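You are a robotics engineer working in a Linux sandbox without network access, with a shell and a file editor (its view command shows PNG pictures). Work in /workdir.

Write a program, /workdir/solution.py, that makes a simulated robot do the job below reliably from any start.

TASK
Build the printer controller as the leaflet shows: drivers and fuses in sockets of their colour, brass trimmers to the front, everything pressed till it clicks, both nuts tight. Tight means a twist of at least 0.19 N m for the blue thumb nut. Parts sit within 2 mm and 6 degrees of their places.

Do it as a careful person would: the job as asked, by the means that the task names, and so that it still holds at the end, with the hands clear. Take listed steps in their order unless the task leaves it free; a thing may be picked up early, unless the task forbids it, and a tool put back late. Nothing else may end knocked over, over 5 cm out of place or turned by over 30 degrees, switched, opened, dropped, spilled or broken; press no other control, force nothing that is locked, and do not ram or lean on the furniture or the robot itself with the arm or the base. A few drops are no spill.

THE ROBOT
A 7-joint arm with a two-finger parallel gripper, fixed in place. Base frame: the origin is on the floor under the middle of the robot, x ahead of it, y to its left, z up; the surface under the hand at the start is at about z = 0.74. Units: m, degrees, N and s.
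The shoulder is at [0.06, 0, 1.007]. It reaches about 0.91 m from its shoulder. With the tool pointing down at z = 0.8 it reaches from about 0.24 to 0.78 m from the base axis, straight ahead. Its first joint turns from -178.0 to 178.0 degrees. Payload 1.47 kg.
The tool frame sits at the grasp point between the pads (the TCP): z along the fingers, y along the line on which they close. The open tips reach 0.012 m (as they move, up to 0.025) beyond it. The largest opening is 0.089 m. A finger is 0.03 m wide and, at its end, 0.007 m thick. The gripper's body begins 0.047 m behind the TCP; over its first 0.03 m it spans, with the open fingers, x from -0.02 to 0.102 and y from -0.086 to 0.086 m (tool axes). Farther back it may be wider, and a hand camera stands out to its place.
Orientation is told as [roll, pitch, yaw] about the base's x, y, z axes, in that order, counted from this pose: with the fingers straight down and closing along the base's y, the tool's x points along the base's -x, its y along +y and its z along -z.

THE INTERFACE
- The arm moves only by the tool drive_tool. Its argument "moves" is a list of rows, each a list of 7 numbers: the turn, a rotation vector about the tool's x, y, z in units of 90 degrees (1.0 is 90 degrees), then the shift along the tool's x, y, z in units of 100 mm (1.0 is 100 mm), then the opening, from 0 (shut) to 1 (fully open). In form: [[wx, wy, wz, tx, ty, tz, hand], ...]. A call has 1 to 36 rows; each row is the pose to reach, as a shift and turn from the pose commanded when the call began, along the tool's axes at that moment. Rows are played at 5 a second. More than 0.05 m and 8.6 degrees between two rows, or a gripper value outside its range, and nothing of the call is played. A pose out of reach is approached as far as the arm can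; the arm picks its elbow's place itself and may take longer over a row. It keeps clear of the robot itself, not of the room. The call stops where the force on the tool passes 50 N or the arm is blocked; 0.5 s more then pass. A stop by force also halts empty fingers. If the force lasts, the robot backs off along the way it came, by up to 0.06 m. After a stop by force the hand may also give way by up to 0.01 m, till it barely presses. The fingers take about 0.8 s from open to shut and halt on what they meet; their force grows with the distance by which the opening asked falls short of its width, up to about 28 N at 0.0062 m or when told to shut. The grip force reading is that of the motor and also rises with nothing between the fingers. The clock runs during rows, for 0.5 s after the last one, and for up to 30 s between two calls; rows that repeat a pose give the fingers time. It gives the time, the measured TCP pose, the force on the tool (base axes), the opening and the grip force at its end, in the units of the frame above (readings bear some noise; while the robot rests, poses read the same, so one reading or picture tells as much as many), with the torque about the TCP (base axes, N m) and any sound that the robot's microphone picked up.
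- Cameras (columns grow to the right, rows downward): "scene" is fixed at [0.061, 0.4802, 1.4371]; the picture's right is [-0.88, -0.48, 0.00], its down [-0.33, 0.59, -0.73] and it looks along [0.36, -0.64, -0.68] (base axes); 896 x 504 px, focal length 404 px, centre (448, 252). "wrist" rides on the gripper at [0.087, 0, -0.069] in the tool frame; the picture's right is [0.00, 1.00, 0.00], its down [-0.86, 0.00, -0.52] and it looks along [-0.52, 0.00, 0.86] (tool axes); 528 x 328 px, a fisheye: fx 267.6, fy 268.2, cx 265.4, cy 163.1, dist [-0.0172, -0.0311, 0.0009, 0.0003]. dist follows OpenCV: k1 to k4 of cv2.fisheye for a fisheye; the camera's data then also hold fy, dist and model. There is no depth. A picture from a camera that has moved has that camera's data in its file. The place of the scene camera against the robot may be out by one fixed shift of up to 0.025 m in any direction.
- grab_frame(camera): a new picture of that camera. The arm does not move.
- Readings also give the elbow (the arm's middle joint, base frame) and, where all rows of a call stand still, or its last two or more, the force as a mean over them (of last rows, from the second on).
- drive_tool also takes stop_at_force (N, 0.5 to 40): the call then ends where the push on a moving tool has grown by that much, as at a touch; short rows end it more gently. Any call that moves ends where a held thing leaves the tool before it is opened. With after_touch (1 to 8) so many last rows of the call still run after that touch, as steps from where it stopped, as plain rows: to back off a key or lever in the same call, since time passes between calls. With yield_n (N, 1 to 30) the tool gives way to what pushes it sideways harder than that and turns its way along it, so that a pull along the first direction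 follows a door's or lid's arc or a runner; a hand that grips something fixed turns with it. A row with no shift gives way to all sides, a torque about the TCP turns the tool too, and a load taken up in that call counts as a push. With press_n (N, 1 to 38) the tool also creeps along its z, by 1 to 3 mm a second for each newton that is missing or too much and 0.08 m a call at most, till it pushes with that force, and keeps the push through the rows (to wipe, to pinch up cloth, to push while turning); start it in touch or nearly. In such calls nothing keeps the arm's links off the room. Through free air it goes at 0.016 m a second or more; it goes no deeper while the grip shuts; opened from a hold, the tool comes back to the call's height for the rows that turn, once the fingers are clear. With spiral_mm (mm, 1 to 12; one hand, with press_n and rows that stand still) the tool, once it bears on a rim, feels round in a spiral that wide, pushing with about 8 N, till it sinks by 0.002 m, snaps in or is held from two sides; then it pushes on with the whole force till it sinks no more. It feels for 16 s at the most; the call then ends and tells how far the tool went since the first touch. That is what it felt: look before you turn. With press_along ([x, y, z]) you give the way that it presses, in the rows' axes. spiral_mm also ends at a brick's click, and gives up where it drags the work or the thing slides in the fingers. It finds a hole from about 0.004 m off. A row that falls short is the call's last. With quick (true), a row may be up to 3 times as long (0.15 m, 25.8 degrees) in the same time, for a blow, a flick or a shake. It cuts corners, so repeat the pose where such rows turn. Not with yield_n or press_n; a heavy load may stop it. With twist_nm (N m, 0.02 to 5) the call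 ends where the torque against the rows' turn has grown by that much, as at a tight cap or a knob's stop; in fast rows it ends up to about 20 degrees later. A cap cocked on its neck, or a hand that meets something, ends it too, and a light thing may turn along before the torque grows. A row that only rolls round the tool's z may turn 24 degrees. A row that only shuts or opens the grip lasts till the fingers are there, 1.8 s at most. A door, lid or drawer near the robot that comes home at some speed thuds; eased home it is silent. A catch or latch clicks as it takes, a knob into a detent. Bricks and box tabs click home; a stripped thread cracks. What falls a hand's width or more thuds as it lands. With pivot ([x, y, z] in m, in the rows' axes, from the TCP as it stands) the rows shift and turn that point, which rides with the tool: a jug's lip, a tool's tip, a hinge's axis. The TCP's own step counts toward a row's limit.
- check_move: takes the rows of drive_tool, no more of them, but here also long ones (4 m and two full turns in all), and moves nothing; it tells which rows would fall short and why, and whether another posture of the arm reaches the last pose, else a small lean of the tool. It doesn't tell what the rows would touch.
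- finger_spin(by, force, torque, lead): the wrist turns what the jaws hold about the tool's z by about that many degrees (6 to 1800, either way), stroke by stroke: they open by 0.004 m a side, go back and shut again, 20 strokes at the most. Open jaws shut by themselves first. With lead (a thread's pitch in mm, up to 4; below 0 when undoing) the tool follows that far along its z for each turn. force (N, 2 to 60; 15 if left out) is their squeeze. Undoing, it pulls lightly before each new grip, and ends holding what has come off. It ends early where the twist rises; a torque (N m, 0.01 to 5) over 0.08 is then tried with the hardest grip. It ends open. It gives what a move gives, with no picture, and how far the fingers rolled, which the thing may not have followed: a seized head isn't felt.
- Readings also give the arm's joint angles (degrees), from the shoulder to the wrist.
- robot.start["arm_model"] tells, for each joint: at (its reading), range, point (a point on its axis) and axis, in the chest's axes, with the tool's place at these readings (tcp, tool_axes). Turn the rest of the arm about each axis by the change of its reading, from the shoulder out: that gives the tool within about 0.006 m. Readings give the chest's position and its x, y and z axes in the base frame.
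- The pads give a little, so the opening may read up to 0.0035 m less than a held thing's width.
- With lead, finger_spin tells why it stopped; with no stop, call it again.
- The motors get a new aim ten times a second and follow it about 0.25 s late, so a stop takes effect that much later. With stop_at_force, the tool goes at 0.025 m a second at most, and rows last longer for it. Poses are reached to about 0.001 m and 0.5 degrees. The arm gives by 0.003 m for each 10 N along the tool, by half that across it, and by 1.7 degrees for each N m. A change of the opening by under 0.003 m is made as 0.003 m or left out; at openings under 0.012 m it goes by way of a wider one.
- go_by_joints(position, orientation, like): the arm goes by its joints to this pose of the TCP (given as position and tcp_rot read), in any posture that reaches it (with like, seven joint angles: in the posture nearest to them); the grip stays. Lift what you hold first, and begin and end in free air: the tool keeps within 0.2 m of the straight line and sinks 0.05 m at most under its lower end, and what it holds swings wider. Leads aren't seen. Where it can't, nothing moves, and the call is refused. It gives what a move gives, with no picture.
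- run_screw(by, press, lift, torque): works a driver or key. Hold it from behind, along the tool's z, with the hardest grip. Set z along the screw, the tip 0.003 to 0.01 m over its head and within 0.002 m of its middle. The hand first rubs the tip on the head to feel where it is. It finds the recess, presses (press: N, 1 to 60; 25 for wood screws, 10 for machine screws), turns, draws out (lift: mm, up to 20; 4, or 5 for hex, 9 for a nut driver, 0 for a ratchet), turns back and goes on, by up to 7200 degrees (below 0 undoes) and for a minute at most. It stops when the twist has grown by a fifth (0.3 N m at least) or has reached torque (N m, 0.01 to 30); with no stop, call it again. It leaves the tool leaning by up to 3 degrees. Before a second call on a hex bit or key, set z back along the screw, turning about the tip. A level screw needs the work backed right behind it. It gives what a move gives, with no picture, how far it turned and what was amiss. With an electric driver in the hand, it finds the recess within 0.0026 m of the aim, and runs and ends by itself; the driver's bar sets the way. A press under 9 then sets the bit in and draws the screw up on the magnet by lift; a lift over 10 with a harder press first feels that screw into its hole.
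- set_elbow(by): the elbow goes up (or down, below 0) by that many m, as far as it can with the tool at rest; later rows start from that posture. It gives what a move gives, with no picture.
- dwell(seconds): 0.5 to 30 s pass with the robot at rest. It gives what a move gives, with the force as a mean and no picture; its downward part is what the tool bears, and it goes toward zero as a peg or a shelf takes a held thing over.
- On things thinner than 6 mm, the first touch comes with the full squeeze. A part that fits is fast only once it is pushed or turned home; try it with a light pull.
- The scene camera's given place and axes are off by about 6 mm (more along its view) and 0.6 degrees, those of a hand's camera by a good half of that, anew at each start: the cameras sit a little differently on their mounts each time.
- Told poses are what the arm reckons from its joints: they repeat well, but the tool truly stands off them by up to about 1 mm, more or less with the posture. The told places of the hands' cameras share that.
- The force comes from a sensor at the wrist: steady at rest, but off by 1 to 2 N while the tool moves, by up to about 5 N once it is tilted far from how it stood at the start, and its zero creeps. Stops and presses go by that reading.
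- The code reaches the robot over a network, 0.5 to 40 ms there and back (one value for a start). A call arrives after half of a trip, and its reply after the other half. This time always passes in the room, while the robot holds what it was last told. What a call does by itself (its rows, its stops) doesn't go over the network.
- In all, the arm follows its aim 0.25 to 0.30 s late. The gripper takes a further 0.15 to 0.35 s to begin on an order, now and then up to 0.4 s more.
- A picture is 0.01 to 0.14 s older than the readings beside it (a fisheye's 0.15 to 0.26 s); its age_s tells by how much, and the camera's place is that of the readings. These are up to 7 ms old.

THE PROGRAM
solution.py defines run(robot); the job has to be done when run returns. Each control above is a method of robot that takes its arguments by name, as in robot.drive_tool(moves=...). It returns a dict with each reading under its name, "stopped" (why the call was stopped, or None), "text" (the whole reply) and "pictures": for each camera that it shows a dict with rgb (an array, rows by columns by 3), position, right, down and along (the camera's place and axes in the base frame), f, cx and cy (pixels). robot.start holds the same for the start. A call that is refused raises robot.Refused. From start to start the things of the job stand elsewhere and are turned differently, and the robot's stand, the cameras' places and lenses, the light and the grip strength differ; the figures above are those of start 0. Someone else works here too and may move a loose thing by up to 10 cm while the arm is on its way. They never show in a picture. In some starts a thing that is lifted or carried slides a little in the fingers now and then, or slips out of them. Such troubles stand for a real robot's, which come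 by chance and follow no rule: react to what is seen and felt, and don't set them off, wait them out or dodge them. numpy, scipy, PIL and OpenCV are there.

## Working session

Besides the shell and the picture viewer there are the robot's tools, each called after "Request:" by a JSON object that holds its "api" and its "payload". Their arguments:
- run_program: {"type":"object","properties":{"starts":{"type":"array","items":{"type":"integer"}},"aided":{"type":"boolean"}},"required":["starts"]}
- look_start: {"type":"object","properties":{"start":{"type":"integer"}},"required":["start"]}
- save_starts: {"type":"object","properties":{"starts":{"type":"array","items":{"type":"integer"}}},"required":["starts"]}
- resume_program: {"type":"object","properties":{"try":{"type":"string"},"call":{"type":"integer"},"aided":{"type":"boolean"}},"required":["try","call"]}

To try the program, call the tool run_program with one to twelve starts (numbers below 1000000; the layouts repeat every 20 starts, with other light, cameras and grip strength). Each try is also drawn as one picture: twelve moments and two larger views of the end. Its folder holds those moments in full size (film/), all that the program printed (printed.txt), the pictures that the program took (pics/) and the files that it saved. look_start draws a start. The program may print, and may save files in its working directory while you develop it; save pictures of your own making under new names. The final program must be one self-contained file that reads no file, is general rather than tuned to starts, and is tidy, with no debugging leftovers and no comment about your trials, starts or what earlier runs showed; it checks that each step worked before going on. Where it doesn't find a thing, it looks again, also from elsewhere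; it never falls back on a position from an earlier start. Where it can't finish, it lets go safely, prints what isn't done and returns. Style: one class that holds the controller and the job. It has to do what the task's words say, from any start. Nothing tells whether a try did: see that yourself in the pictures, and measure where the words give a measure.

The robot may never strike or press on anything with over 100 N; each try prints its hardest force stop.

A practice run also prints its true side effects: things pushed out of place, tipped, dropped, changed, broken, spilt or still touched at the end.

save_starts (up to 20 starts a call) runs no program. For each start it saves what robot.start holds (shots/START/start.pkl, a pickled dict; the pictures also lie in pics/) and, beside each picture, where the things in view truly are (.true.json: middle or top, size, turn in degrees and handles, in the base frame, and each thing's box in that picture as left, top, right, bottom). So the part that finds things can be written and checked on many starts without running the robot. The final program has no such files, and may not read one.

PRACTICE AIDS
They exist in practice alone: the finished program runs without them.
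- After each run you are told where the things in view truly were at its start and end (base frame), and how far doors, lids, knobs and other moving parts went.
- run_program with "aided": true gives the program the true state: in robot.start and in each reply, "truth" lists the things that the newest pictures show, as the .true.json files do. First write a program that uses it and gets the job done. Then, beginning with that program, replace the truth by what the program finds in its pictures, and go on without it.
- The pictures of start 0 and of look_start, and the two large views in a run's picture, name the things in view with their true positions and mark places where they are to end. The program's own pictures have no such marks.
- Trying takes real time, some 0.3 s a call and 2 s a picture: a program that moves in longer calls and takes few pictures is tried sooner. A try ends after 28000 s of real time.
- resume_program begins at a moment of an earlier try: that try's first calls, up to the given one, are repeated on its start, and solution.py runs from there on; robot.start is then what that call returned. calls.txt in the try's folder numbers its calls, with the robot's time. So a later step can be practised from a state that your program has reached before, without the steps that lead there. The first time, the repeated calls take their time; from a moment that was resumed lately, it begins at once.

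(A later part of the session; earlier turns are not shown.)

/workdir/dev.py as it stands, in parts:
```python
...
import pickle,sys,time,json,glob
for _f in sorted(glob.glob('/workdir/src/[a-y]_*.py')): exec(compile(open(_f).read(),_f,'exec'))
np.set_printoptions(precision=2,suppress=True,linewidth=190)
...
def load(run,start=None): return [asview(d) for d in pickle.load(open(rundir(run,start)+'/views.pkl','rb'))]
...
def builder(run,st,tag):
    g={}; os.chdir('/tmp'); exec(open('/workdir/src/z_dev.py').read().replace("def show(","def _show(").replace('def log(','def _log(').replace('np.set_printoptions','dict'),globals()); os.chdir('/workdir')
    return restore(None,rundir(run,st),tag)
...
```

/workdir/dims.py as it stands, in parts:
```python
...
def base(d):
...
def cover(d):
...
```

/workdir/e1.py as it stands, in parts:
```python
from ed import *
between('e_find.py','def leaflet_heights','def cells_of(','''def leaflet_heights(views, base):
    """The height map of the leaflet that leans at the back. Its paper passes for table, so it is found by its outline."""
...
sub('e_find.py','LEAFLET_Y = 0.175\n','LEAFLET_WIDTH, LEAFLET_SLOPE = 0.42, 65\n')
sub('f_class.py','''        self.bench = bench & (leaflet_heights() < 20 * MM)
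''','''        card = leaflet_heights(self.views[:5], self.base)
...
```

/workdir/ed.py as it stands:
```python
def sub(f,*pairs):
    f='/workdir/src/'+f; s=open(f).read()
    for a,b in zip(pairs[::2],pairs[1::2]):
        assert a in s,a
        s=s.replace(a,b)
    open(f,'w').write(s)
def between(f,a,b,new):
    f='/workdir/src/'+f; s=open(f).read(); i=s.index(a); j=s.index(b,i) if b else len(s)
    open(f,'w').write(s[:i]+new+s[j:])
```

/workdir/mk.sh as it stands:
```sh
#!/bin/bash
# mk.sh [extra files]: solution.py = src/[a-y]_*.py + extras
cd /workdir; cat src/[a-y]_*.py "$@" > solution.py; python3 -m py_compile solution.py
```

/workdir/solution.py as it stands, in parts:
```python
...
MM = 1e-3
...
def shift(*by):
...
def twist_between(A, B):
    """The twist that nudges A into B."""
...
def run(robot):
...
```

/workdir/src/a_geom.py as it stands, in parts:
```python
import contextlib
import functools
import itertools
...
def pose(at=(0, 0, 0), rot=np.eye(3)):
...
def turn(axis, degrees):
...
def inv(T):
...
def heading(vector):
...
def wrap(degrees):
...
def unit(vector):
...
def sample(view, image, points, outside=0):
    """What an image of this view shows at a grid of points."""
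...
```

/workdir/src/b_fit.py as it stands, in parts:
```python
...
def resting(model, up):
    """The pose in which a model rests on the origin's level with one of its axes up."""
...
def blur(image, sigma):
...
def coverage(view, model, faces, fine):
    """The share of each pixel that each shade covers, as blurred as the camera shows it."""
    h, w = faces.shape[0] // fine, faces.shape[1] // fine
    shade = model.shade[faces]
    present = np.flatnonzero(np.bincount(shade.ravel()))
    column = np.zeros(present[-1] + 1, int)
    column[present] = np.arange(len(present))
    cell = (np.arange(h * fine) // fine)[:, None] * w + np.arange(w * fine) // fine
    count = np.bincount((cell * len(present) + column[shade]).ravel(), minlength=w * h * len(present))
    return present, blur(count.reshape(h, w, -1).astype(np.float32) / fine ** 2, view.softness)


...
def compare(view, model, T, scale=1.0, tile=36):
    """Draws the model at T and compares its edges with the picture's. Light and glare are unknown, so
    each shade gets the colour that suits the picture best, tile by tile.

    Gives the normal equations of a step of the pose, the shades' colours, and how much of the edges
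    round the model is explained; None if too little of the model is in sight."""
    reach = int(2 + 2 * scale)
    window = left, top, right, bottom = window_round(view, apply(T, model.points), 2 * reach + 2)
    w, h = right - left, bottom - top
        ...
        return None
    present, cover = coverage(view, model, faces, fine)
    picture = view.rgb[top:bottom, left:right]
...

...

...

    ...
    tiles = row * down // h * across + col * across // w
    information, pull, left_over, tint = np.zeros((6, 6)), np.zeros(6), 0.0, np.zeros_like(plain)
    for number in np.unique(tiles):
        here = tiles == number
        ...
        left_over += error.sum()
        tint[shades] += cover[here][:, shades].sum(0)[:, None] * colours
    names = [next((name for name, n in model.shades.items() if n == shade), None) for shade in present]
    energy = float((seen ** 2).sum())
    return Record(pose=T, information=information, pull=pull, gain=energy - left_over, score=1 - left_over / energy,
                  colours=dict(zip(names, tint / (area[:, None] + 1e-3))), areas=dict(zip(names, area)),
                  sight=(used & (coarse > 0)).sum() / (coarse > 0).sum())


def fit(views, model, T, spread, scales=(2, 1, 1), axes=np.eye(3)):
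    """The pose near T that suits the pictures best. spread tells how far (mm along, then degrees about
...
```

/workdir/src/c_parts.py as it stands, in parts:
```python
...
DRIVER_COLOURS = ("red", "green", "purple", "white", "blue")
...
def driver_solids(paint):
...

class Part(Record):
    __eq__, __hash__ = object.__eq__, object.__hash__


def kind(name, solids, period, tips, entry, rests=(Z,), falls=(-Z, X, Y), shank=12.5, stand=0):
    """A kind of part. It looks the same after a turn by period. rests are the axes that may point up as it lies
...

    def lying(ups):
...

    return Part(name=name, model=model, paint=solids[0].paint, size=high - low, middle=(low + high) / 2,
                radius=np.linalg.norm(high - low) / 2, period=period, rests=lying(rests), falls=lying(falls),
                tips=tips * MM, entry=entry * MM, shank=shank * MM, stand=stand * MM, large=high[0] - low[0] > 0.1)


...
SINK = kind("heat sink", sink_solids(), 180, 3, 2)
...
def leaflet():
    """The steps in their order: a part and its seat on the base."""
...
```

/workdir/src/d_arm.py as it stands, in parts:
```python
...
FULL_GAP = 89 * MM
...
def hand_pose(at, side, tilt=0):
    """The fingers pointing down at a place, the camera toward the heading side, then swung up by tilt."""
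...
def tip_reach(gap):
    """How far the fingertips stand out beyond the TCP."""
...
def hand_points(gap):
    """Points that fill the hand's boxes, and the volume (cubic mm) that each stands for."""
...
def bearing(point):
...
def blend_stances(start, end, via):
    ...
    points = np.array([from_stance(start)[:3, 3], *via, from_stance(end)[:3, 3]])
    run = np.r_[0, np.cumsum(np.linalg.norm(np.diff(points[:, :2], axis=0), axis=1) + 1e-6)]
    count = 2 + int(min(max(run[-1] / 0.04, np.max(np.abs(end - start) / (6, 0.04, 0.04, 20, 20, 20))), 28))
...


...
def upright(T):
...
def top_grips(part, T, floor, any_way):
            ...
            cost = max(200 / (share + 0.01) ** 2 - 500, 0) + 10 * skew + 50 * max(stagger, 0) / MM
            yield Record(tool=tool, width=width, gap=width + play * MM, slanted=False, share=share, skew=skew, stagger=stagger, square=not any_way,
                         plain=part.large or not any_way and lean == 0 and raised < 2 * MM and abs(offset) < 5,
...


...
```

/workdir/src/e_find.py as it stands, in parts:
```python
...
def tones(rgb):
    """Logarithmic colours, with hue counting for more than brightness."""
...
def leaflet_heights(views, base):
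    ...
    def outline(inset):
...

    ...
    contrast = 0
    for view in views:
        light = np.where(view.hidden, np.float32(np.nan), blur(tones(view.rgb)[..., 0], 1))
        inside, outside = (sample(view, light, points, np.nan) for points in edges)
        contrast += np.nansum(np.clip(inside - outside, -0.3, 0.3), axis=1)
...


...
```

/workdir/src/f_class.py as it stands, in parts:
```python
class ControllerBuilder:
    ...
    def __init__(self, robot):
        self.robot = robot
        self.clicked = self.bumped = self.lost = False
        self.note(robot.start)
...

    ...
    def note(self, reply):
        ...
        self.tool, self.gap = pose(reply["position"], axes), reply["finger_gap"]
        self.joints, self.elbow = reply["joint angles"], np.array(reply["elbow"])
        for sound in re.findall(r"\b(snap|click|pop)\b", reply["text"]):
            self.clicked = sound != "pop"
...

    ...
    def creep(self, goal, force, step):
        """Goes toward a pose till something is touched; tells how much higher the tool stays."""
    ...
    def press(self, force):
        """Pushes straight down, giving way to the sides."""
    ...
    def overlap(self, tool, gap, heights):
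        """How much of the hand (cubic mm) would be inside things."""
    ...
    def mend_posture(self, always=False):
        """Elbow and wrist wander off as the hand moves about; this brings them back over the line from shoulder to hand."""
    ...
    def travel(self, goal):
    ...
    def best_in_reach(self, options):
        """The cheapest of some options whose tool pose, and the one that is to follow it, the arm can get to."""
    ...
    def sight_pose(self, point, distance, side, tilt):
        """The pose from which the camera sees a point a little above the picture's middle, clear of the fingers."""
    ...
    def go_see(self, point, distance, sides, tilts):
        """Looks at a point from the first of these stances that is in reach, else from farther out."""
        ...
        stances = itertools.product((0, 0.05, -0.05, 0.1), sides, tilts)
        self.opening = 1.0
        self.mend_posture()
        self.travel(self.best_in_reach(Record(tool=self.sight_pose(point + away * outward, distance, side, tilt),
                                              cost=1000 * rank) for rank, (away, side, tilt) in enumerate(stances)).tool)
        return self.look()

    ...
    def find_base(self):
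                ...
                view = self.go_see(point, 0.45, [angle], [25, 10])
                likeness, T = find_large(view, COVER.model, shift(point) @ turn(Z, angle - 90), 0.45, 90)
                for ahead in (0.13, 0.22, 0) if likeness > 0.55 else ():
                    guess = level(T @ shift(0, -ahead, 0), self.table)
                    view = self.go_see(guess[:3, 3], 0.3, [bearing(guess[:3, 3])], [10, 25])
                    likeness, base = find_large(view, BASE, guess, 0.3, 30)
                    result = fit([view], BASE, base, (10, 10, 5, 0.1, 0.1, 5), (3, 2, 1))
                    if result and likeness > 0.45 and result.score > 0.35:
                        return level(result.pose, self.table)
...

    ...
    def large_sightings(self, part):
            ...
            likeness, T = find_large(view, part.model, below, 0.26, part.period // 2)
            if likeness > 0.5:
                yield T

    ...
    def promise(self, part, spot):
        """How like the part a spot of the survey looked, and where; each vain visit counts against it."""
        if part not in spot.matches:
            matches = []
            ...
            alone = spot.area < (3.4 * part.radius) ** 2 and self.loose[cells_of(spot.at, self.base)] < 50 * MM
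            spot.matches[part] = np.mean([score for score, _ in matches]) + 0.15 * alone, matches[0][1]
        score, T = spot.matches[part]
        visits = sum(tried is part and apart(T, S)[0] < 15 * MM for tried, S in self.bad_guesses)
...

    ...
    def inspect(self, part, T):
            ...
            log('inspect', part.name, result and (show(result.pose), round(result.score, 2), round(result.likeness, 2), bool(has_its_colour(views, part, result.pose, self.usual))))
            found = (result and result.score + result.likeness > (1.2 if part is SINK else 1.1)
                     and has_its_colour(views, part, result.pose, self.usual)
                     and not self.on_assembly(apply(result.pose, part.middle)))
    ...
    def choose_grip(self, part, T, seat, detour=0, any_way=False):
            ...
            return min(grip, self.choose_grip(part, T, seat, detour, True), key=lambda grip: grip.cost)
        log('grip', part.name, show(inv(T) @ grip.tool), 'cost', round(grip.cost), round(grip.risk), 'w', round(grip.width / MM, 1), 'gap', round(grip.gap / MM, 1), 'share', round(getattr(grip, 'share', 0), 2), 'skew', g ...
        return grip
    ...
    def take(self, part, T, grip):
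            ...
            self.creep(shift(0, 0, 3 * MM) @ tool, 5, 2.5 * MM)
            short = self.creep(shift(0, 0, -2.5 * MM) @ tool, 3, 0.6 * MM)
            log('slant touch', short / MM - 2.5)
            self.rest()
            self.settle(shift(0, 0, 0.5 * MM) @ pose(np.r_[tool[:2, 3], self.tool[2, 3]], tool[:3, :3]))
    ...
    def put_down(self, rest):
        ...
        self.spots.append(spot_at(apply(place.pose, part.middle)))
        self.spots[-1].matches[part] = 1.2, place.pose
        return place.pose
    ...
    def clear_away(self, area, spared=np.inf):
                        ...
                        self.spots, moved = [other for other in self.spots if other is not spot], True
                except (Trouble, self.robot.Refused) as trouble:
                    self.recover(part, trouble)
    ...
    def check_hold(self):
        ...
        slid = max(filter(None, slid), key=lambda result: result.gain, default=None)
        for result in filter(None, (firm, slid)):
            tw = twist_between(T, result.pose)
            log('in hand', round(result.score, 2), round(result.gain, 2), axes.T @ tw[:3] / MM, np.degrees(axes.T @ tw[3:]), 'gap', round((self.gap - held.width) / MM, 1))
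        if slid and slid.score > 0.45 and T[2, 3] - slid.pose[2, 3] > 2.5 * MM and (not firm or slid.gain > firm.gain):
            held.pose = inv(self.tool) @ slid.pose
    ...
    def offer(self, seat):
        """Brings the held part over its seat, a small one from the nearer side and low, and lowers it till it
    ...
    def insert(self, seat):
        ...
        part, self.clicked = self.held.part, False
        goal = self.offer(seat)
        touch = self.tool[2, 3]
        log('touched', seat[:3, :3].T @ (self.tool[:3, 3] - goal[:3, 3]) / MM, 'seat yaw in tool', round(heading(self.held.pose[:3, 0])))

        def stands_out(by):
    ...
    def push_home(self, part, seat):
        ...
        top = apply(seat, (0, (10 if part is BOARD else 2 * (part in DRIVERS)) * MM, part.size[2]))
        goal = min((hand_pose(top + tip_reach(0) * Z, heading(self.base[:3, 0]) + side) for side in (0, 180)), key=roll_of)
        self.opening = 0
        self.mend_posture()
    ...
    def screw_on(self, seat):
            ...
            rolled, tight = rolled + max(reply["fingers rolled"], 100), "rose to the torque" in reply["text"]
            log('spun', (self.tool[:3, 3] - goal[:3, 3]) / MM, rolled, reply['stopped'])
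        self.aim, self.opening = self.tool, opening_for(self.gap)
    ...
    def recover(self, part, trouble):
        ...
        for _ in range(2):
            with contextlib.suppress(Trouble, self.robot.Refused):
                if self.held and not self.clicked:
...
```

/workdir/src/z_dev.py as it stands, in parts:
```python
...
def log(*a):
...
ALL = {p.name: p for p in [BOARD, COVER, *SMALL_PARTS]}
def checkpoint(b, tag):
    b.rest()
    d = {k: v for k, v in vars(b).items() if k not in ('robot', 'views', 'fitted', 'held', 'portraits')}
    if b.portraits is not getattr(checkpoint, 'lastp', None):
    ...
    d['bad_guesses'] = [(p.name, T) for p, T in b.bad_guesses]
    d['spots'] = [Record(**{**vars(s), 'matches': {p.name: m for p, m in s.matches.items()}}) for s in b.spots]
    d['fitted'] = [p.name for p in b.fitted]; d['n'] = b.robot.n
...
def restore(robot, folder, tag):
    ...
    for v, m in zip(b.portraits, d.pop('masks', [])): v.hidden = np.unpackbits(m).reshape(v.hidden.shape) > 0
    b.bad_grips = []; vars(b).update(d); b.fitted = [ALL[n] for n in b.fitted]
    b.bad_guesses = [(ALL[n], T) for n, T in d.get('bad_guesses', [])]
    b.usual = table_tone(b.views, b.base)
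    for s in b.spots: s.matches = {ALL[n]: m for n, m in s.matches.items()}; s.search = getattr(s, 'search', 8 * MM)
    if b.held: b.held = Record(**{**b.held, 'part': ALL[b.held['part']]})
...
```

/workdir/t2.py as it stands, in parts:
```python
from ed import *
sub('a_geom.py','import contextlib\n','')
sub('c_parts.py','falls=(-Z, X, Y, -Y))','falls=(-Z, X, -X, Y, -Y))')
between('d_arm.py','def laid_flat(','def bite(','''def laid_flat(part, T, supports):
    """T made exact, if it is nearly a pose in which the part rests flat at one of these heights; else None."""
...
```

```bash
cd /workdir; grep -h "^# inspect heat sink" runs/03[2-8]_*/log.txt | sed 's/[(),]//g' | awk '{n=NF; s=$(n-2)+$(n-1); if (s>0.9) printf "%.1f\n", s}' | sort -n | uniq -c; grep -H -A1 "^# inspect heat sink" runs/03[2-8]_*/log.txt | sed 's/[(),]//g' | awk '/inspect/{n=NF; s=$(n-2)+$(n-1); on=(s>1.0 && s<1.3)} on' | cut -c1-200; python3 - <<'EOF'
import pickle,glob,json,numpy as np
# extents of loose things in the base's frame
import os
fs=sorted(glob.glob('/workdir/shots/*/pics/*scene*.true.json'))
print(len(fs))
for f in fs[:20]:
    t=json.load(open(f))
    t=t if isinstance(t,list) else t.get('things',t)
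    b=[x for x in t if isinstance(x,dict) and 'base' in x['name'].lower()]
    if not b: print(f,[x['name'] for x in t][:5]); continue
    b=b[0]; c=np.array(b.get('centre',b.get('top'))); a=np.radians(b['yaw'])
    R=np.array([[np.cos(a),np.sin(a)],[-np.sin(a),np.cos(a)]])
    P=np.array([R@(np.array(x['centre'][:2])-c[:2]) for x in t if isinstance(x,dict) and 'centre' in x and 'leaf' not in x['name'] and 'bench' not in x['name'] and 'table' not in x['name']])
    print(f.split('/')[3], b['name'], np.round(P.min(0),2), np.round(P.max(0),2))
EOF
```

```text
      3 0.9
      9 1.0
      5 1.1
     14 1.2
     10 1.3
     11 1.4
     24 1.5
     63 1.6
     45 1.7
     24 1.8
runs/035_start89/log.txt:# inspect heat sink [352.1 441.5 739.9 0.1 -0.4 150.2] 0.77 0.37 True
runs/035_start89/log.txt-#   truth stray [[ -4.7 -60.6   6. ] 157 0 [-87.8  37.3   6. ] -164 0] found [-88.   37.9   5.8]
--
runs/035_start89/log.txt:# inspect heat sink [352.3 441.4 739.8 0.0 0.5 150.2] 0.78 0.39 True
runs/035_start89/log.txt-#   truth stray [[ -4.7 -60.6   6. ] 157 0 [-87.8  37.3   6. ] -164 0] found [-88.   37.9   5.7]
--
runs/035_start89/log.txt:# inspect heat sink [352.2 441.4 740.0 -0.0 0.2 150.2] 0.74 0.38 True
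runs/035_start89/log.txt-#   truth stray [[ -4.7 -60.6   6. ] 157 0 [-87.8  37.3   6. ] -164 0] found [-88.   37.7   5.8]
--
runs/035_start89/log.txt:# inspect heat sink [352.1 441.3 739.8 0.1 0.3 150.3] 0.74 0.37 True
runs/035_start89/log.txt-#   truth stray [[ -4.7 -60.6   6. ] 157 0 [-87.8  37.3   6. ] -164 0] found [-88.   37.7   5.7]
--
runs/035_start89/log.txt:# inspect heat sink [352.4 441.5 739.9 -0.5 0.5 150.6] 0.72 0.5 True
runs/035_start89/log.txt-# grip heat sink [-2.1 -7.7 28.3 -180.0 0.0 -105.0] cost 7014 6714 w 15.9 gap 25.9 share 0.67 skew 15 9  
--
runs/035_start89/log.txt:# inspect heat sink [352.0 441.5 740.1 0.4 -0.6 150.6] 0.78 0.43 True
runs/035_start89/log.txt-# grip heat sink [-2.1 -7.7 28.3 -180.0 0.0 -105.0] cost 7281 6981 w 15.9 gap 20.9 share 0.67 skew 15 9  
--
runs/035_start89/log.txt:# inspect heat sink [352.1 441.5 740.0 0.3 -0.7 150.2] 0.76 0.42 True
runs/035_start89/log.txt-# grip heat sink [0.0 -17.3 28.6 -180.0 12.0 -90.0] cost 7803 7503 w 13.0 gap 23.0 share 0.26 skew 0 -13  
--
runs/035_start89/log.txt:# inspect heat sink [352.3 441.6 739.7 -0.3 -0.0 150.2] 0.69 0.5 True
runs/035_start89/log.txt-# grip heat sink [0.0 -17.3 28.8 -180.0 12.0 -90.0] cost 9128 8828 w 13.0 gap 18.0 share 0.25 skew 0 -13  
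--
runs/035_start89/log.txt:# inspect heat sink [352.1 441.3 740.2 0.3 0.3 150.6] 0.75 0.51 True
runs/035_start89/log.txt-# grip heat sink [-2.1 -7.7 28.3 -180.0 0.0 -105.0] cost 9531 9231 w 15.9 gap 25.9 share 0.67 skew 15 9  
--
runs/035_start89/log.txt:# inspect heat sink [352.1 441.4 740.0 -0.2 -0.3 150.3] 0.78 0.49 True
runs/035_start89/log.txt-# grip heat sink [-2.1 -7.7 28.3 -180.0 0.0 -105.0] cost 9692 9392 w 15.9 gap 20.9 share 0.67 skew 15 9  
--
runs/035_start89/log.txt:# inspect heat sink [352.2 441.2 740.0 0.4 0.3 150.5] 0.75 0.46 True
runs/035_start89/log.txt-# grip heat sink [-0.0 -17.3 28.6 -180.0 12.0 -90.0] cost 9821 9521 w 13.0 gap 23.0 share 0.26 skew 0 -13  
--
runs/035_start89/log.txt:# inspect heat sink [352.2 441.2 739.8 0.1 0.9 150.8] 0.78 0.49 True
runs/035_start89/log.txt-# grip heat sink [-0.0 -17.3 28.8 -180.0 12.0 -90.0] cost 11141 10841 w 13.0 gap 18.0 share 0.26 skew 0 -13  
--
runs/035_start89/log.txt:# inspect heat sink [352.5 441.3 739.8 -0.3 0.5 150.3] 0.75 0.47 True
runs/035_start89/log.txt-# grip heat sink [-2.1 -7.7 28.3 180.0 0.0 -105.0] cost 11008 10708 w 15.9 gap 25.9 share 0.67 skew 15 9  
--
runs/035_start89/log.txt:# inspect heat sink [352.0 441.4 740.0 -0.1 -0.3 150.8] 0.75 0.48 True
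runs/035_start89/log.txt-# grip heat sink [-2.1 -7.7 28.3 180.0 0.0 -105.0] cost 11610 11310 w 15.9 gap 20.9 share 0.67 skew 15 9  
--
runs/035_start89/log.txt:# inspect heat sink [352.2 441.4 740.2 -0.1 -0.2 150.3] 0.74 0.44 True
runs/035_start89/log.txt-# grip heat sink [0.0 -17.3 28.5 -180.0 12.0 -90.0] cost 11697 11397 w 13.0 gap 23.0 share 0.27 skew 0 -13  
--
runs/035_start89/log.txt:# inspect heat sink [352.2 441.2 739.9 0.2 0.6 150.9] 0.75 0.51 True
runs/035_start89/log.txt-# grip heat sink [-0.0 -17.3 28.7 180.0 12.0 -90.0] cost 12995 12695 w 13.0 gap 18.0 share 0.26 skew 0 -13  
--
runs/035_start89/log.txt:# inspect heat sink [352.3 441.3 740.0 0.3 1.2 150.9] 0.71 0.38 True
runs/035_start89/log.txt-#   truth NOT FOUND [ 0.1 -0.1 -0.5] 151.0 0
--
runs/035_start90/log.txt:# inspect heat sink [302.7 382.9 739.2 0.0 -1.9 77.3] 0.79 0.44 True
runs/035_start90/log.txt-# grip heat sink [-11.5 6.6 28.7 180.0 -12.0 -30.0] cost 2571 2271 w 17.8 gap 22.8 share 0.43 skew 30 3  
--
runs/035_start90/log.txt:# inspect heat sink [357.7 437.4 739.7 -0.3 0.2 134.0] 0.73 0.44 True
runs/035_start90/log.txt-#   truth stray [[-0.1 16.4 33. ] -180 0 [33.9 16.5 33. ] -180 0 [-34.   16.4  33. ] -180 0 [-67.9  16.3  33. ] -180 0 [69.2 39.2  6. ] 179 0] found [68.6 39.2  5.7]
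--
runs/035_start94/log.txt:# inspect heat sink [510.5 93.0 740.1 0.0 0.4 90.5] 0.78 0.4 True
runs/035_start94/log.txt-#   truth stray [[ 36.9 -54.2   6. ] -9 0 [-67.6  38.3   6. ] 180 0 [135.9 -62.7   6. ] -21 0 [146.5  61.2   6. ] 152 0 [243.3  25.7   6. ] -22 0] found [-67.8  37.7   5.9]
--
runs/036_start109/log.txt:# inspect heat sink [357.4 324.9 740.7 -0.2 -0.0 128.8] 0.77 0.49 True
runs/036_start109/log.txt-# grip heat sink [0.0 2.7 28.5 -180.0 12.0 -90.0] cost 2140 1740 w 13.0 gap 18.0 share 0.69 skew 0 -13  
--
runs/036_start109/log.txt:# inspect heat sink [357.3 324.7 740.5 0.2 0.5 128.5] 0.7 0.49 True
runs/036_start109/log.txt-# grip heat sink [-0.0 2.7 28.6 180.0 12.0 -90.0] cost 2140 1740 w 13.0 gap 18.0 share 0.68 skew 0 -13  
--
runs/036_start118/log.txt:# inspect heat sink [520.0 -130.8 739.5 0.3 0.2 89.9] 0.8 0.4 True
runs/036_start118/log.txt-# grip heat sink [-0.0 -12.0 28.3 180.0 0.0 -90.0] cost 1898 1498 w 13.0 gap 23.0 share 0.44 skew 0 -13  
--
runs/036_start118/log.txt:# inspect heat sink [390.3 -267.0 751.3 161.4 8.3 135.6] 0.39 0.62 True
runs/036_start118/log.txt-#   truth NOT FOUND [ 92.7 223.4  27.2] -90.0 0
--
runs/036_start118/log.txt:# inspect heat sink [661.7 -150.1 739.2 -0.1 2.5 165.2] 0.63 0.65 True
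runs/036_start118/log.txt-# grip heat sink [14.8 -0.0 28.9 180.0 -48.0 180.0] cost 5880 5480 w 13.0 gap 18.0 share 0.33 skew 0 -13  
--
runs/038_start123/log.txt:# inspect heat sink [364.6 517.2 751.4 163.4 2.3 68.9] 0.4 0.71 True
runs/038_start123/log.txt-#   truth  [-15.1 -33.4  27.2] 135.0 0
--
runs/038_start124/log.txt:# inspect heat sink [661.4 425.1 745.0 142.8 -86.6 67.5] 0.4 0.61 True
runs/038_start124/log.txt-#   truth NOT FOUND [-145.5 -141.6    0.2] -23.0 0
--
runs/038_start128/log.txt:# inspect heat sink [84.6 374.2 739.8 -0.4 -2.5 37.7] 0.74 0.55 True
runs/038_start128/log.txt-# grip heat sink [4.0 0.0 28.3 180.0 0.0 0.0] cost 32 32 w 13.0 gap 23.0 share 0.67 skew 0 -13  direct
--
20
/workdir/shots/0/pics/000_scene.true.json ['controller cover', 'controller board', 'red stepper driver', 'green stepper driver', 'purple stepper driver']
/workdir/shots/1/pics/000_scene.true.json ['controller cover', 'controller board', 'red stepper driver', 'green stepper driver', 'purple stepper driver']
/workdir/shots/10/pics/000_scene.true.json ['controller cover', 'controller board', 'red stepper driver', 'green stepper driver', 'purple stepper driver']
/workdir/shots/11/pics/000_scene.true.json ['controller cover', 'controller board', 'red stepper driver', 'green stepper driver', 'purple stepper driver']
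/workdir/shots/12/pics/000_scene.true.json ['controller cover', 'controller board', 'red stepper driver', 'green stepper driver', 'purple stepper driver']
/workdir/shots/13/pics/000_scene.true.json ['controller cover', 'controller board', 'red stepper driver', 'green stepper driver', 'purple stepper driver']
/workdir/shots/14/pics/000_scene.true.json ['controller cover', 'controller board', 'red stepper driver', 'green stepper driver', 'purple stepper driver']
/workdir/shots/15/pics/000_scene.true.json ['controller cover', 'controller board', 'red stepper driver', 'green stepper driver', 'purple stepper driver']
/workdir/shots/16/pics/000_scene.true.json ['controller cover', 'controller board', 'red stepper driver', 'green stepper driver', 'purple stepper driver']
/workdir/shots/17/pics/000_scene.true.json ['controller cover', 'controller board', 'red stepper driver', 'green stepper driver', 'purple stepper driver']
/workdir/shots/18/pics/000_scene.true.json ['controller cover', 'controller board', 'red stepper driver', 'green stepper driver', 'purple stepper driver']
/workdir/shots/19/pics/000_scene.true.json ['controller cover', 'controller board', 'red stepper driver', 'green stepper driver', 'purple stepper driver']
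/workdir/shots/2/pics/000_scene.true.json ['controller cover', 'controller board', 'red stepper driver', 'green stepper driver', 'purple stepper driver']
/workdir/shots/3/pics/000_scene.true.json ['controller cover', 'controller board', 'red stepper driver', 'green stepper driver', 'purple stepper driver']
/workdir/shots/4/pics/000_scene.true.json ['controller cover', 'controller board', 'red stepper driver', 'green stepper driver', 'purple stepper driver']
/workdir/shots/5/pics/000_scene.true.json ['controller cover', 'controller board', 'red stepper driver', 'green stepper driver', 'purple stepper driver']
/workdir/shots/6/pics/000_scene.true.json ['controller cover', 'controller board', 'red stepper driver', 'green stepper driver', 'purple stepper driver']
/workdir/shots/7/pics/000_scene.true.json ['controller cover', 'controller board', 'red stepper driver', 'green stepper driver', 'purple stepper driver']
/workdir/shots/8/pics/000_scene.true.json ['controller cover', 'controller board', 'red stepper driver', 'green stepper driver', 'purple stepper driver']
/workdir/shots/9/pics/000_scene.true.json ['controller cover', 'controller board', 'red stepper driver', 'green stepper driver', 'purple stepper driver']
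```

```bash
cd /workdir; grep -H "^# inspect heat sink" runs/03[2-8]_*/log.txt | sed 's/[(),]//g' | awk '{n=NF; s=$(n-2)+$(n-1); if (s>1.0 && $(n-2)<0.66) print}' | cut -c1-200; echo; for p in driver fuse radio terminal fan nut; do echo $p; grep -H "^# inspect .*$p" runs/03[2-8]_*/log.txt | sed 's/[(),]//g' | awk '{n=NF; s=$(n-2)+$(n-1); if (s>1.1 && $n=="True") printf "%.1f\n", $(n-2)-0.0499}' | sort -n | uniq -c | tr '\n' ';'; echo; done; python3 - <<'EOF'
import pickle,glob,json,numpy as np
f='/workdir/shots/0/pics/000_scene.true.json'
t=json.load(open(f)); t=t if isinstance(t,list) else t.get('things',t)
print([x['name'] for x in t if isinstance(x,dict)])
EOF
```

```text
runs/036_start104/log.txt:# inspect heat sink [504.0 376.6 752.5 179.1 -1.3 39.0] 0.61 0.76 True
runs/036_start104/log.txt:# inspect heat sink [503.9 376.5 752.5 178.5 -0.9 39.3] 0.61 0.78 True
runs/036_start104/log.txt:# inspect heat sink [368.7 203.3 752.3 -178.9 -3.8 28.8] 0.63 0.86 True
runs/036_start118/log.txt:# inspect heat sink [390.3 -267.0 751.3 161.4 8.3 135.6] 0.39 0.62 True
runs/036_start118/log.txt:# inspect heat sink [661.7 -150.1 739.2 -0.1 2.5 165.2] 0.63 0.65 True
runs/038_start123/log.txt:# inspect heat sink [364.6 517.2 751.4 163.4 2.3 68.9] 0.4 0.71 True
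runs/038_start123/log.txt:# inspect heat sink [326.3 362.9 739.8 -1.0 0.4 14.8] 0.63 0.76 True
runs/038_start124/log.txt:# inspect heat sink [661.4 425.1 745.0 142.8 -86.6 67.5] 0.4 0.61 True
runs/038_start139/log.txt:# inspect heat sink [402.2 37.0 740.3 -1.0 0.7 114.1] 0.65 0.65 True

driver
      3 0.4;      7 0.5;     12 0.6;     64 0.7;     96 0.8;     19 0.9;
fuse
      1 0.3;     13 0.4;     30 0.5;     15 0.6;     11 0.7;     46 0.8;      2 0.9;
radio
      7 0.7;     34 0.8;      6 0.9;
terminal
      2 0.5;      3 0.6;     36 0.7;    119 0.8;     11 0.9;
fan
      1 0.4;      5 0.6;     32 0.7;      4 0.8;
nut
      7 0.6;     31 0.7;      3 0.8;
['controller cover', 'controller board', 'red stepper driver', 'green stepper driver', 'purple stepper driver', 'white stepper driver', 'blue stepper driver', 'small heat sink', 'small heat sink', 'small heat sink', 'small heat sink', 'small heat sink', 'radio module', 'red fuse', 'yellow fuse', 'green terminal block']
```

```bash
cd /workdir; cat > t.py <<'EOF'
from ed import *
sub('f_class.py',
'''            found = (result and result.score + result.likeness > (1.2 if part is SINK else 1.1)
''','''            found = (result and result.score + result.likeness > 1.1 and result.score > 0.5 * (part is SINK)
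''')
EOF
python3 t.py; python3 - <<'EOF'
import re,glob,json,numpy as np
# extents of loose things in the base's frame, from logs' base pose and the true files
done=set()
for f in sorted(glob.glob('/workdir/runs/03[3-8]_start*/log.txt')):
    n=int(re.search(r'start(\d+)',f).group(1))%20
    m=re.search(r'# base \[([^\]]*)\]',open(f).read())
    if n in done or not m: continue
    done.add(n)
    b=np.array(eval('['+m.group(1)+']')); a=np.radians(b[5]); R=np.array([[np.cos(a),np.sin(a)],[-np.sin(a),np.cos(a)]])
    t=json.load(open(f'/workdir/shots/{n}/pics/000_scene.true.json')); t=t if isinstance(t,list) else t.get('things',t)
    P=np.array([R@(np.array(x['centre'][:2])-b[:2]/1000) for x in t if isinstance(x,dict) and 'centre' in x])
    print(n, len(P), np.round(P.min(0),2), np.round(P.max(0),2))
EOF
```

```text
2 16 [-0.2  -0.19] [0.26 0.16]
16 16 [-0.2  -0.21] [0.25 0.15]
18 16 [-0.2  -0.19] [0.29 0.19]
9 16 [-0.21 -0.2 ] [0.29 0.21]
10 16 [-0.23 -0.18] [0.2  0.15]
14 16 [-0.21 -0.19] [0.24 0.12]
4 16 [-0.22 -0.19] [0.26 0.2 ]
6 16 [-0.23 -0.19] [0.23 0.24]
7 16 [-0.23 -0.18] [0.27 0.12]
11 16 [-0.21 -0.18] [0.29 0.15]
13 16 [-0.22 -0.19] [0.3  0.17]
17 16 [-0.2 -0.2] [0.24 0.08]
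19 16 [-0.2  -0.21] [0.24 0.13]
0 16 [-0.2 -0.2] [0.26 0.15]
1 16 [-0.21 -0.19] [0.24 0.12]
3 16 [-0.2  -0.21] [0.25 0.13]
5 16 [-0.2  -0.18] [0.28 0.12]
8 16 [-0.21 -0.2 ] [0.27 0.1 ]
12 16 [-0.23 -0.2 ] [0.26 0.21]
15 16 [-0.21 -0.19] [0.31 0.15]
```

```bash
cd /workdir; cat > t.py <<'EOF'
from ed import *
sub('f_class.py',
'''        for result in filter(None, (firm, slid)):
            tw = twist_between(T, result.pose)
            log('in hand', round(result.score, 2), round(result.gain, 2), axes.T @ tw[:3] / MM, np.degrees(axes.T @ tw[3:]), 'gap', round((self.gap - held.width) / MM, 1))
''','''        log('in hand', *[(round(r.score, 2), round(r.gain, 2), axes.T @ twist_between(T, r.pose)[:3] / MM, np.degrees(axes.T @ twist_between(T, r.pose)[3:])) for r in (firm, slid) if r], 'gap', round((self.gap - held.width) / MM, 1))
''',
'''            short = self.creep(shift(0, 0, -2.5 * MM) @ tool, 3, 0.6 * MM)
            log('slant touch', short / MM - 2.5)
''','''            self.creep(shift(0, 0, -2.5 * MM) @ tool, 3, 0.6 * MM)
            log('slant touch', (self.tool[2, 3] - tool[2, 3]) / MM)
''',
""", 'share', round(getattr(grip, 'share', 0), 2), 'skew', getattr(grip, 'skew', 0), round(getattr(grip, 'stagger', 0) / MM)""", '',
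'if part not in spot.matches:', 'if part.name not in spot.matches:',
'spot.matches[part] = np.mean', 'spot.matches[part.name] = np.mean',
'score, T = spot.matches[part]', 'score, T = spot.matches[part.name]',
'self.spots[-1].matches[part] =', 'self.spots[-1].matches[part.name] =',
'''        self.robot = robot
''','''        self.robot, self.mishaps = robot, (Trouble, robot.Refused, np.linalg.LinAlgError, cv2.error)
''',
'except (Trouble, self.robot.Refused) as trouble', 'except self.mishaps as trouble',
'contextlib.suppress(Trouble, self.robot.Refused)', 'contextlib.suppress(*self.mishaps)',
)
sub('c_parts.py', '''class Part(Record):
    __eq__, __hash__ = object.__eq__, object.__hash__


''', '',
'''    return Part(name=name, model=model, paint=solids[0].paint, size=high - low, middle=(low + high) / 2,
                radius=np.linalg.norm(high - low) / 2, period=period, rests=lying(rests), falls=lying(falls),
                tips=tips * MM, entry=entry * MM, shank=shank * MM, stand=stand * MM, large=high[0] - low[0] > 0.1)
''','''    return Record(name=name, model=model, paint=solids[0].paint, size=high - low, middle=(low + high) / 2,
                  radius=np.linalg.norm(high - low) / 2, period=period, rests=lying(rests), falls=lying(falls),
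                  tips=tips * MM, entry=entry * MM, shank=shank * MM, stand=stand * MM, large=high[0] - low[0] > 0.1)
''')
sub('d_arm.py', 'slanted=False, share=share, skew=skew, stagger=stagger, square', 'slanted=False, square')
sub('b_fit.py',
'''    Gives the normal equations of a step of the pose, the shades' colours, and how much of the edges
    round the model is explained; None if too little of the model is in sight."""''',
'''    Gives the normal equations of a step of the pose, and how much of the edges round the model is
    explained (gain, and score as a share of them); None if too little of the model is in sight."""''',
'''    information, pull, left_over, tint = np.zeros((6, 6)), np.zeros(6), 0.0, np.zeros_like(plain)
''','''    information, pull, left_over = np.zeros((6, 6)), np.zeros(6), 0.0
''',
'''        tint[shades] += cover[here][:, shades].sum(0)[:, None] * colours
    names = [next((name for name, n in model.shades.items() if n == shade), None) for shade in present]
''','',
'''    return Record(pose=T, information=information, pull=pull, gain=energy - left_over, score=1 - left_over / energy,
                  colours=dict(zip(names, tint / (area[:, None] + 1e-3))), areas=dict(zip(names, area)),
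                  sight=(used & (coarse > 0)).sum() / (coarse > 0).sum())
''','''    return Record(information=information, pull=pull, gain=energy - left_over, score=1 - left_over / energy)
''',
'''    return present, blur(count''', '''    return blur(count''',
'''    present, cover = coverage(''', '''    cover = coverage(''',
)
sub('z_dev.py', "{p.name: m for p, m in s.matches.items()}", "dict(s.matches)", "s.matches = {ALL[n]: m for n, m in s.matches.items()}; ", "",
"    b.bad_grips = []; vars(b).update(d);", "    d.pop('mishaps', 0); b.mishaps = (Trouble, robot.Refused) if robot else (Trouble,); b.bad_grips = []; vars(b).update(d);",
"if k not in ('robot', 'views',", "if k not in ('robot', 'mishaps', 'views',")
EOF
python3 t.py; grep -n "\.colours\|\.areas\|\.sight\b" src/*.py; cat > mkfinal.py <<'EOF'
import glob, re, sys
text = ''.join(open(f).read() for f in sorted(glob.glob('/workdir/src/[a-y]_*.py'))) + open('/workdir/src/run.txt').read()
text = re.sub(r'(?m)^\s*log\(.*\n', '', text)
open(sys.argv[1] if len(sys.argv) > 1 else '/workdir/solution.py', 'w').write(text)
compile(text, 'solution.py', 'exec')
EOF
python3 mkfinal.py final.py; wc final.py; python3 -m pyflakes final.py; awk 'length>120{print FILENAME":"NR": "length": "$0}' final.py | cut -c1-170
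```

```text
 1919 12253 96771 final.py
final.py:510: 124: DRIVERS = [kind(paint + " driver", driver_solids(paint), 360, 5.6, 6, falls=(-Z, X, -X, Y, -Y)) for paint in DRIVER_COLOURS]
final.py:709: 128:     return np.linalg.norm(np.subtract(*tips)) < 5 * MM and abs(a.tool[:3, 1] @ b.tool[:3, 1]) > 0.98 and abs(a.gap - b.gap) < MM
final.py:727: 127:             tool = F @ hand_pose((offset * MM, (left + right) / 2, foot + part.tips * upright(T)), 0, lean) @ shift(0, 0, -tip)
final.py:854: 123:             starts.append((sum(result.gain for view in views if (result := compare(view, part.model, tilted, 4))), tilted))
final.py:872: 122:     seen = [sample(view, tones(view.rgb), points)[sample(view, np.float32(~view.hidden), points) > 0.9] for view in views]
final.py:919: 122:     """The height map of the leaflet that leans at the back. Its paper passes for table, so it is found by its outline."""
final.py:1073: 122:     """The middle of the likeliest lump of this radius that would fill the views' changed pixels, and how well it does."""
final.py:1093: 123:     poses = [shift(middle) @ turn(Z, yaw) @ pose(rot=resting(part.model, unit(np.array(up)))[:3, :3]) @ shift(-part.middle)
final.py:1213: 121:         points = np.concatenate([hand_points(gap)[0] for gap in {round(self.gap, 2), round(self.opening * FULL_GAP, 2)}])
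final.py:1240: 124:         """Elbow and wrist wander off as the hand moves about; this brings them back over the line from shoulder to hand."""
final.py:1253: 121:                 self.note(self.robot.go_by_joints(position=goal[:3, 3].tolist(), like=[angle, -15, 0, 130, 0, 60, -roll],
final.py:1307: 121:                                               cost=1000 * rank) for rank, (away, side, tilt) in enumerate(stances)).tool)
final.py:1322: 126:                 cost += sum(9000 * max(unit(sight[-1] - point) @ unit(view.camera[:3, 3] - point) - 0.7, 0) for view in views)
final.py:1351: 121:         views = [self.go_see(T[:3, 3], distance, [bearing(T[:3, 3]) + roll], [tilt]) for roll, tilt, distance in stances]
final.py:1358: 121:         points = [(0.02 + x * s, y, 0) for y, s in ((0.14, 1), (0, -1), (-0.15, 1)) for x in (-0.3, -0.15, 0, 0.15, 0.3)]
final.py:1562: 121:             option.cost += sum(self.overlap(shift(share * option.by) @ option.tool, 0, heights) for share in (0, 0.5, 1))
final.py:1587: 130:         results = [fit([view], part.model, shift(toward * step * MM) @ T, (2, 2, 0.05, 0.05, 0.05, 4)) for step in (0, -1.5, 1.5)]
final.py:1632: 123:         self.spots = [spot for spot in self.spots if np.linalg.norm((spot.at - middle)[:2]) > min(0.7 * part.radius, 0.02)]
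final.py:1816: 123:         goal = min((hand_pose(top + tip_reach(0) * Z, heading(self.base[:3, 0]) + side) for side in (0, 180)), key=roll_of)
python3.13: No module named pyflakes
```

```bash
cd /workdir; sed -i 's/\^\\s\*log/^ *log/' mkfinal.py; cat > t.py <<'EOF'
from ed import *
sub('a_geom.py', 'import contextlib\n', '''"""Builds the printer controller of the leaflet.

All seeing is done by the wrist camera. Each part has a solid model; a survey of the bench tells where parts may
lie, and fitting the model to close pictures tells exactly how. Parts are lowered till they touch, pressed till
they click, and looked for anew after any mishap.
"""
import contextlib
''')
sub('c_parts.py', '''DRIVERS = [kind(paint + " driver", driver_solids(paint), 360, 5.6, 6, falls=(-Z, X, -X, Y, -Y)) for paint in DRIVER_COLOURS]
''', '''DRIVERS = [kind(paint + " driver", driver_solids(paint), 360, 5.6, 6, falls=(-Z, X, -X, Y, -Y))
           for paint in DRIVER_COLOURS]
''')
sub('d_arm.py', '''    return np.linalg.norm(np.subtract(*tips)) < 5 * MM and abs(a.tool[:3, 1] @ b.tool[:3, 1]) > 0.98 and abs(a.gap - b.gap) < MM
''', '''    parallel = abs(a.tool[:3, 1] @ b.tool[:3, 1]) > 0.98
    return parallel and np.linalg.norm(np.subtract(*tips)) < 5 * MM and abs(a.gap - b.gap) < MM
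''',
'''            tool = F @ hand_pose((offset * MM, (left + right) / 2, foot + part.tips * upright(T)), 0, lean) @ shift(0, 0, -tip)
''', '''            fingertips = offset * MM, (left + right) / 2, foot + part.tips * upright(T)
            tool = F @ hand_pose(fingertips, 0, lean) @ shift(0, 0, -tip)
''')
sub('e_find.py', '''            starts.append((sum(result.gain for view in views if (result := compare(view, part.model, tilted, 4))), tilted))
''', '''            gain = sum(result.gain for view in views if (result := compare(view, part.model, tilted, 4)))
            starts.append((gain, tilted))
''',
'''    seen = [sample(view, tones(view.rgb), points)[sample(view, np.float32(~view.hidden), points) > 0.9] for view in views]
''', '''    seen = [sample(view, tones(view.rgb), points)[sample(view, np.float32(~view.hidden), points) > 0.9]
            for view in views]
''',
'''The height map of the leaflet that leans at the back. Its paper passes for table, so it is found by its outline.''',
'''The height map of the leaflet that leans at the back, found by its outline: its paper passes for table.''',
'''The middle of the likeliest lump of this radius that would fill the views' changed pixels, and how well it does.''',
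'''The middle of the lump of this radius that best fills the views' changed pixels, and how well it does.''',
'''    poses = [shift(middle) @ turn(Z, yaw) @ pose(rot=resting(part.model, unit(np.array(up)))[:3, :3]) @ shift(-part.middle)
             for up in ups for yaw in range(0, 360 if any(up[:2]) else part.period, 20)]
''', '''    tilts = [pose(rot=resting(part.model, unit(np.array(up)))[:3, :3]) for up in ups]
    poses = [shift(middle) @ turn(Z, yaw) @ tilt @ shift(-part.middle)
             for up, tilt in zip(ups, tilts) for yaw in range(0, 360 if any(up[:2]) else part.period, 20)]
''')
sub('f_class.py', '''        points = np.concatenate([hand_points(gap)[0] for gap in {round(self.gap, 2), round(self.opening * FULL_GAP, 2)}])
''', '''        gaps = {round(self.gap, 2), round(self.opening * FULL_GAP, 2)}
        points = np.concatenate([hand_points(gap)[0] for gap in gaps])
''',
'''Elbow and wrist wander off as the hand moves about; this brings them back over the line from shoulder to hand.''',
'''Brings elbow and wrist, which wander off as the hand moves, back over the line from shoulder to hand.''',
'''                self.note(self.robot.go_by_joints(position=goal[:3, 3].tolist(), like=[angle, -15, 0, 130, 0, 60, -roll],
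                                                  orientation=[0, 0, wrap(angle + roll + 180)]))
''', '''                self.note(self.robot.go_by_joints(position=goal[:3, 3].tolist(),
                                                  orientation=[0, 0, wrap(angle + roll + 180)],
                                                  like=[angle, -15, 0, 130, 0, 60, -roll]))
''',
'''        self.opening = 1.0
        self.mend_posture()
        self.travel(self.best_in_reach(Record(tool=self.sight_pose(point + away * outward, distance, side, tilt),
                                              cost=1000 * rank) for rank, (away, side, tilt) in enumerate(stances)).tool)
''', '''        options = [Record(tool=self.sight_pose(point + away * outward, distance, side, tilt), cost=1000 * rank)
                   for rank, (away, side, tilt) in enumerate(stances)]
        self.opening = 1.0
        self.mend_posture()
        self.travel(self.best_in_reach(options).tool)
''',
'''                cost += sum(9000 * max(unit(sight[-1] - point) @ unit(view.camera[:3, 3] - point) - 0.7, 0) for view in views)
''', '''                for view in views:
                    cost += 9000 * max(unit(sight[-1] - point) @ unit(view.camera[:3, 3] - point) - 0.7, 0)
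''',
'''        views = [self.go_see(T[:3, 3], distance, [bearing(T[:3, 3]) + roll], [tilt]) for roll, tilt, distance in stances]
''', '''        point = T[:3, 3]
        views = [self.go_see(point, distance, [bearing(point) + roll], [tilt]) for roll, tilt, distance in stances]
''',
'''        points = [(0.02 + x * s, y, 0) for y, s in ((0.14, 1), (0, -1), (-0.15, 1)) for x in (-0.3, -0.15, 0, 0.15, 0.3)]
''', '''        points = [(0.02 + x * way, y, 0) for y, way in ((0.14, 1), (0, -1), (-0.15, 1))
                  for x in (-0.3, -0.15, 0, 0.15, 0.3)]
''',
'''sum(self.overlap(shift(share * option.by) @ option.tool, 0, heights) for share in (0, 0.5, 1))''',
'''sum(self.overlap(shift(k * option.by) @ option.tool, 0, heights) for k in (0, 0.5, 1))''',
'''        results = [fit([view], part.model, shift(toward * step * MM) @ T, (2, 2, 0.05, 0.05, 0.05, 4)) for step in (0, -1.5, 1.5)]
''', '''        results = [fit([view], part.model, shift(toward * step * MM) @ T, (2, 2, 0.05, 0.05, 0.05, 4))
                   for step in (0, -1.5, 1.5)]
''',
'''        self.spots = [spot for spot in self.spots if np.linalg.norm((spot.at - middle)[:2]) > min(0.7 * part.radius, 0.02)]
''', '''        vacated = min(0.7 * part.radius, 20 * MM)
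        self.spots = [spot for spot in self.spots if np.linalg.norm((spot.at - middle)[:2]) > vacated]
''',
'''        goal = min((hand_pose(top + tip_reach(0) * Z, heading(self.base[:3, 0]) + side) for side in (0, 180)), key=roll_of)
''', '''        right = heading(self.base[:3, 0])
        goal = min((hand_pose(top + tip_reach(0) * Z, side) for side in (right, right + 180)), key=roll_of)
''')
EOF
python3 t.py; python3 mkfinal.py final.py; awk 'length>120{print FILENAME":"NR": "length": "$0}' final.py | cut -c1-170; cat > lint.py <<'EOF'
import ast, builtins, sys, collections
src=open(sys.argv[1]).read(); tree=ast.parse(src)
loads=collections.Counter(n.id for n in ast.walk(tree) if isinstance(n,ast.Name) and isinstance(n.ctx,ast.Load))
attrs=collections.Counter(n.attr for n in ast.walk(tree) if isinstance(n,ast.Attribute) and isinstance(n.ctx,ast.Load))
top=set()
for n in tree.body:
    if isinstance(n,(ast.FunctionDef,ast.ClassDef)): top.add(n.name)
    elif isinstance(n,ast.Assign): top|={x.id for t in n.targets for x in ast.walk(t) if isinstance(x,ast.Name)}
    elif isinstance(n,(ast.Import,ast.ImportFrom)): top|={a.asname or a.name for a in n.names}
print('unused top', [t for t in top if not loads[t]])
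for c in tree.body:
    fs=[c] if isinstance(c,ast.FunctionDef) else [f for f in c.body if isinstance(f,ast.FunctionDef)] if isinstance(c,ast.ClassDef) else []
    for f in fs:
        if f is not c and not attrs[f.name] and f.name!='__init__': print('unused method',f.name)
        st={n.id for n in ast.walk(f) if isinstance(n,ast.Name) and isinstance(n.ctx,ast.Store)}|{a.arg for a in ast.walk(f) if isinstance(a,ast.arg)}|{g.name for g in ast.walk(f) if isinstance(g,ast.FunctionDef) and g is not f}|{h.name for h in ast.walk(f) if isinstance(h,ast.ExceptHandler) and h.name}
        ld={n.id for n in ast.walk(f) if isinstance(n,ast.Name) and isinstance(n.ctx,ast.Load)}
        if st-ld-{'_','self'}: print('unused local',f.name,st-ld-{'_','self'})
        if ld-st-top-set(dir(builtins)): print('UNDEFINED',f.name,ld-st-top-set(dir(builtins)))
        if st&top: print('shadow',f.name,st&top)
stores={n.attr for n in ast.walk(tree) if isinstance(n,ast.Attribute) and isinstance(n.ctx,ast.Store)}|{k.arg for n in ast.walk(tree) if isinstance(n,ast.Call) and getattr(n.func,'id','')=='Record' for k in n.keywords if k.arg}
print('unused fields',[s for s in stores if not attrs[s]])
EOF
python3 lint.py final.py
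```

```text
unused top []
shadow blend_stances {'run'}
shadow find_base {'likeness'}
shadow large_sightings {'likeness'}
unused local screw_on {'goal'}
unused fields ['then', 'elbow']
```

```bash
cd /workdir; cat > t.py <<'EOF'
from ed import *
sub('d_arm.py', '    run = np.r_[0, np.cumsum', '    way = np.r_[0, np.cumsum', 'run[-1]', 'way[-1]', 'run / way', 'way / way')
sub('f_class.py', 'likeness, T = find_large', 'score, T = find_large', 'if likeness > 0.55', 'if score > 0.55', 'likeness, base = find_large', 'score, base = find_large',
'result and likeness > 0.45', 'result and score > 0.45', 'if likeness > 0.5:', 'if score > 0.5:',
'''        self.joints, self.elbow = reply["joint angles"], np.array(reply["elbow"])
''', '''        self.joints = reply["joint angles"]
''',
'''        goal = self.offer(seat)
        self.press(4)
        log('nut offered', (self.tool[:3, 3] - goal[:3, 3]) / MM)
''', '''        self.offer(seat)
        self.press(4)
        log('nut offered', (self.tool[:3, 3] - (seat @ inv(self.held.pose))[:3, 3]) / MM)
''', "log('spun', (self.tool[:3, 3] - goal[:3, 3]) / MM,", "log('spun', (self.tool[:3, 3] - seat[:3, 3]) / MM,")
EOF
python3 t.py; python3 mkfinal.py final.py; python3 lint.py final.py; grep -n "elbow" src/*.py x*.py; sed -n '/^def blend_stances/,/^def subdivide/p' final.py; ./mk.sh src/z_dev.py x1.py; cat x1.py
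```

```text
unused top ['run']
unused fields ['then']
src/f_class.py:137:        """Brings elbow and wrist, which wander off as the hand moves, back over the line from shoulder to hand."""
src/z_dev.py:50:_KEEP = ('stops so far', 'mean force','clock','position','tcp_rot','ft_force','torque','finger_gap','grasp_force','joint angles','elbow','chest position','chest axes',"joints allow a turn about the tool's z of")
def blend_stances(start, end, via):
    """Stances from one to another that pass over the points via."""
    points = np.array([from_stance(start)[:3, 3], *via, from_stance(end)[:3, 3]])
    way = np.r_[0, np.cumsum(np.linalg.norm(np.diff(points[:, :2], axis=0), axis=1) + 1e-6)]
    count = 2 + int(min(max(way[-1] / 0.04, np.max(np.abs(end - start) / (6, 0.04, 0.04, 20, 20, 20))), 28))
    shares = np.union1d(np.linspace(0, 1, count), way / way[-1])
    stances = start + np.outer(shares, end - start)
    for column, values in enumerate(np.array([to_stance(shift(point) @ DOWN)[:2] for point in points]).T):
        stances[:, column] = np.interp(shares, way / way[-1], values)
    return stances


def subdivide(poses, metres, degrees):
def run(robot):
    dev_run(robot, limit=2800)
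```

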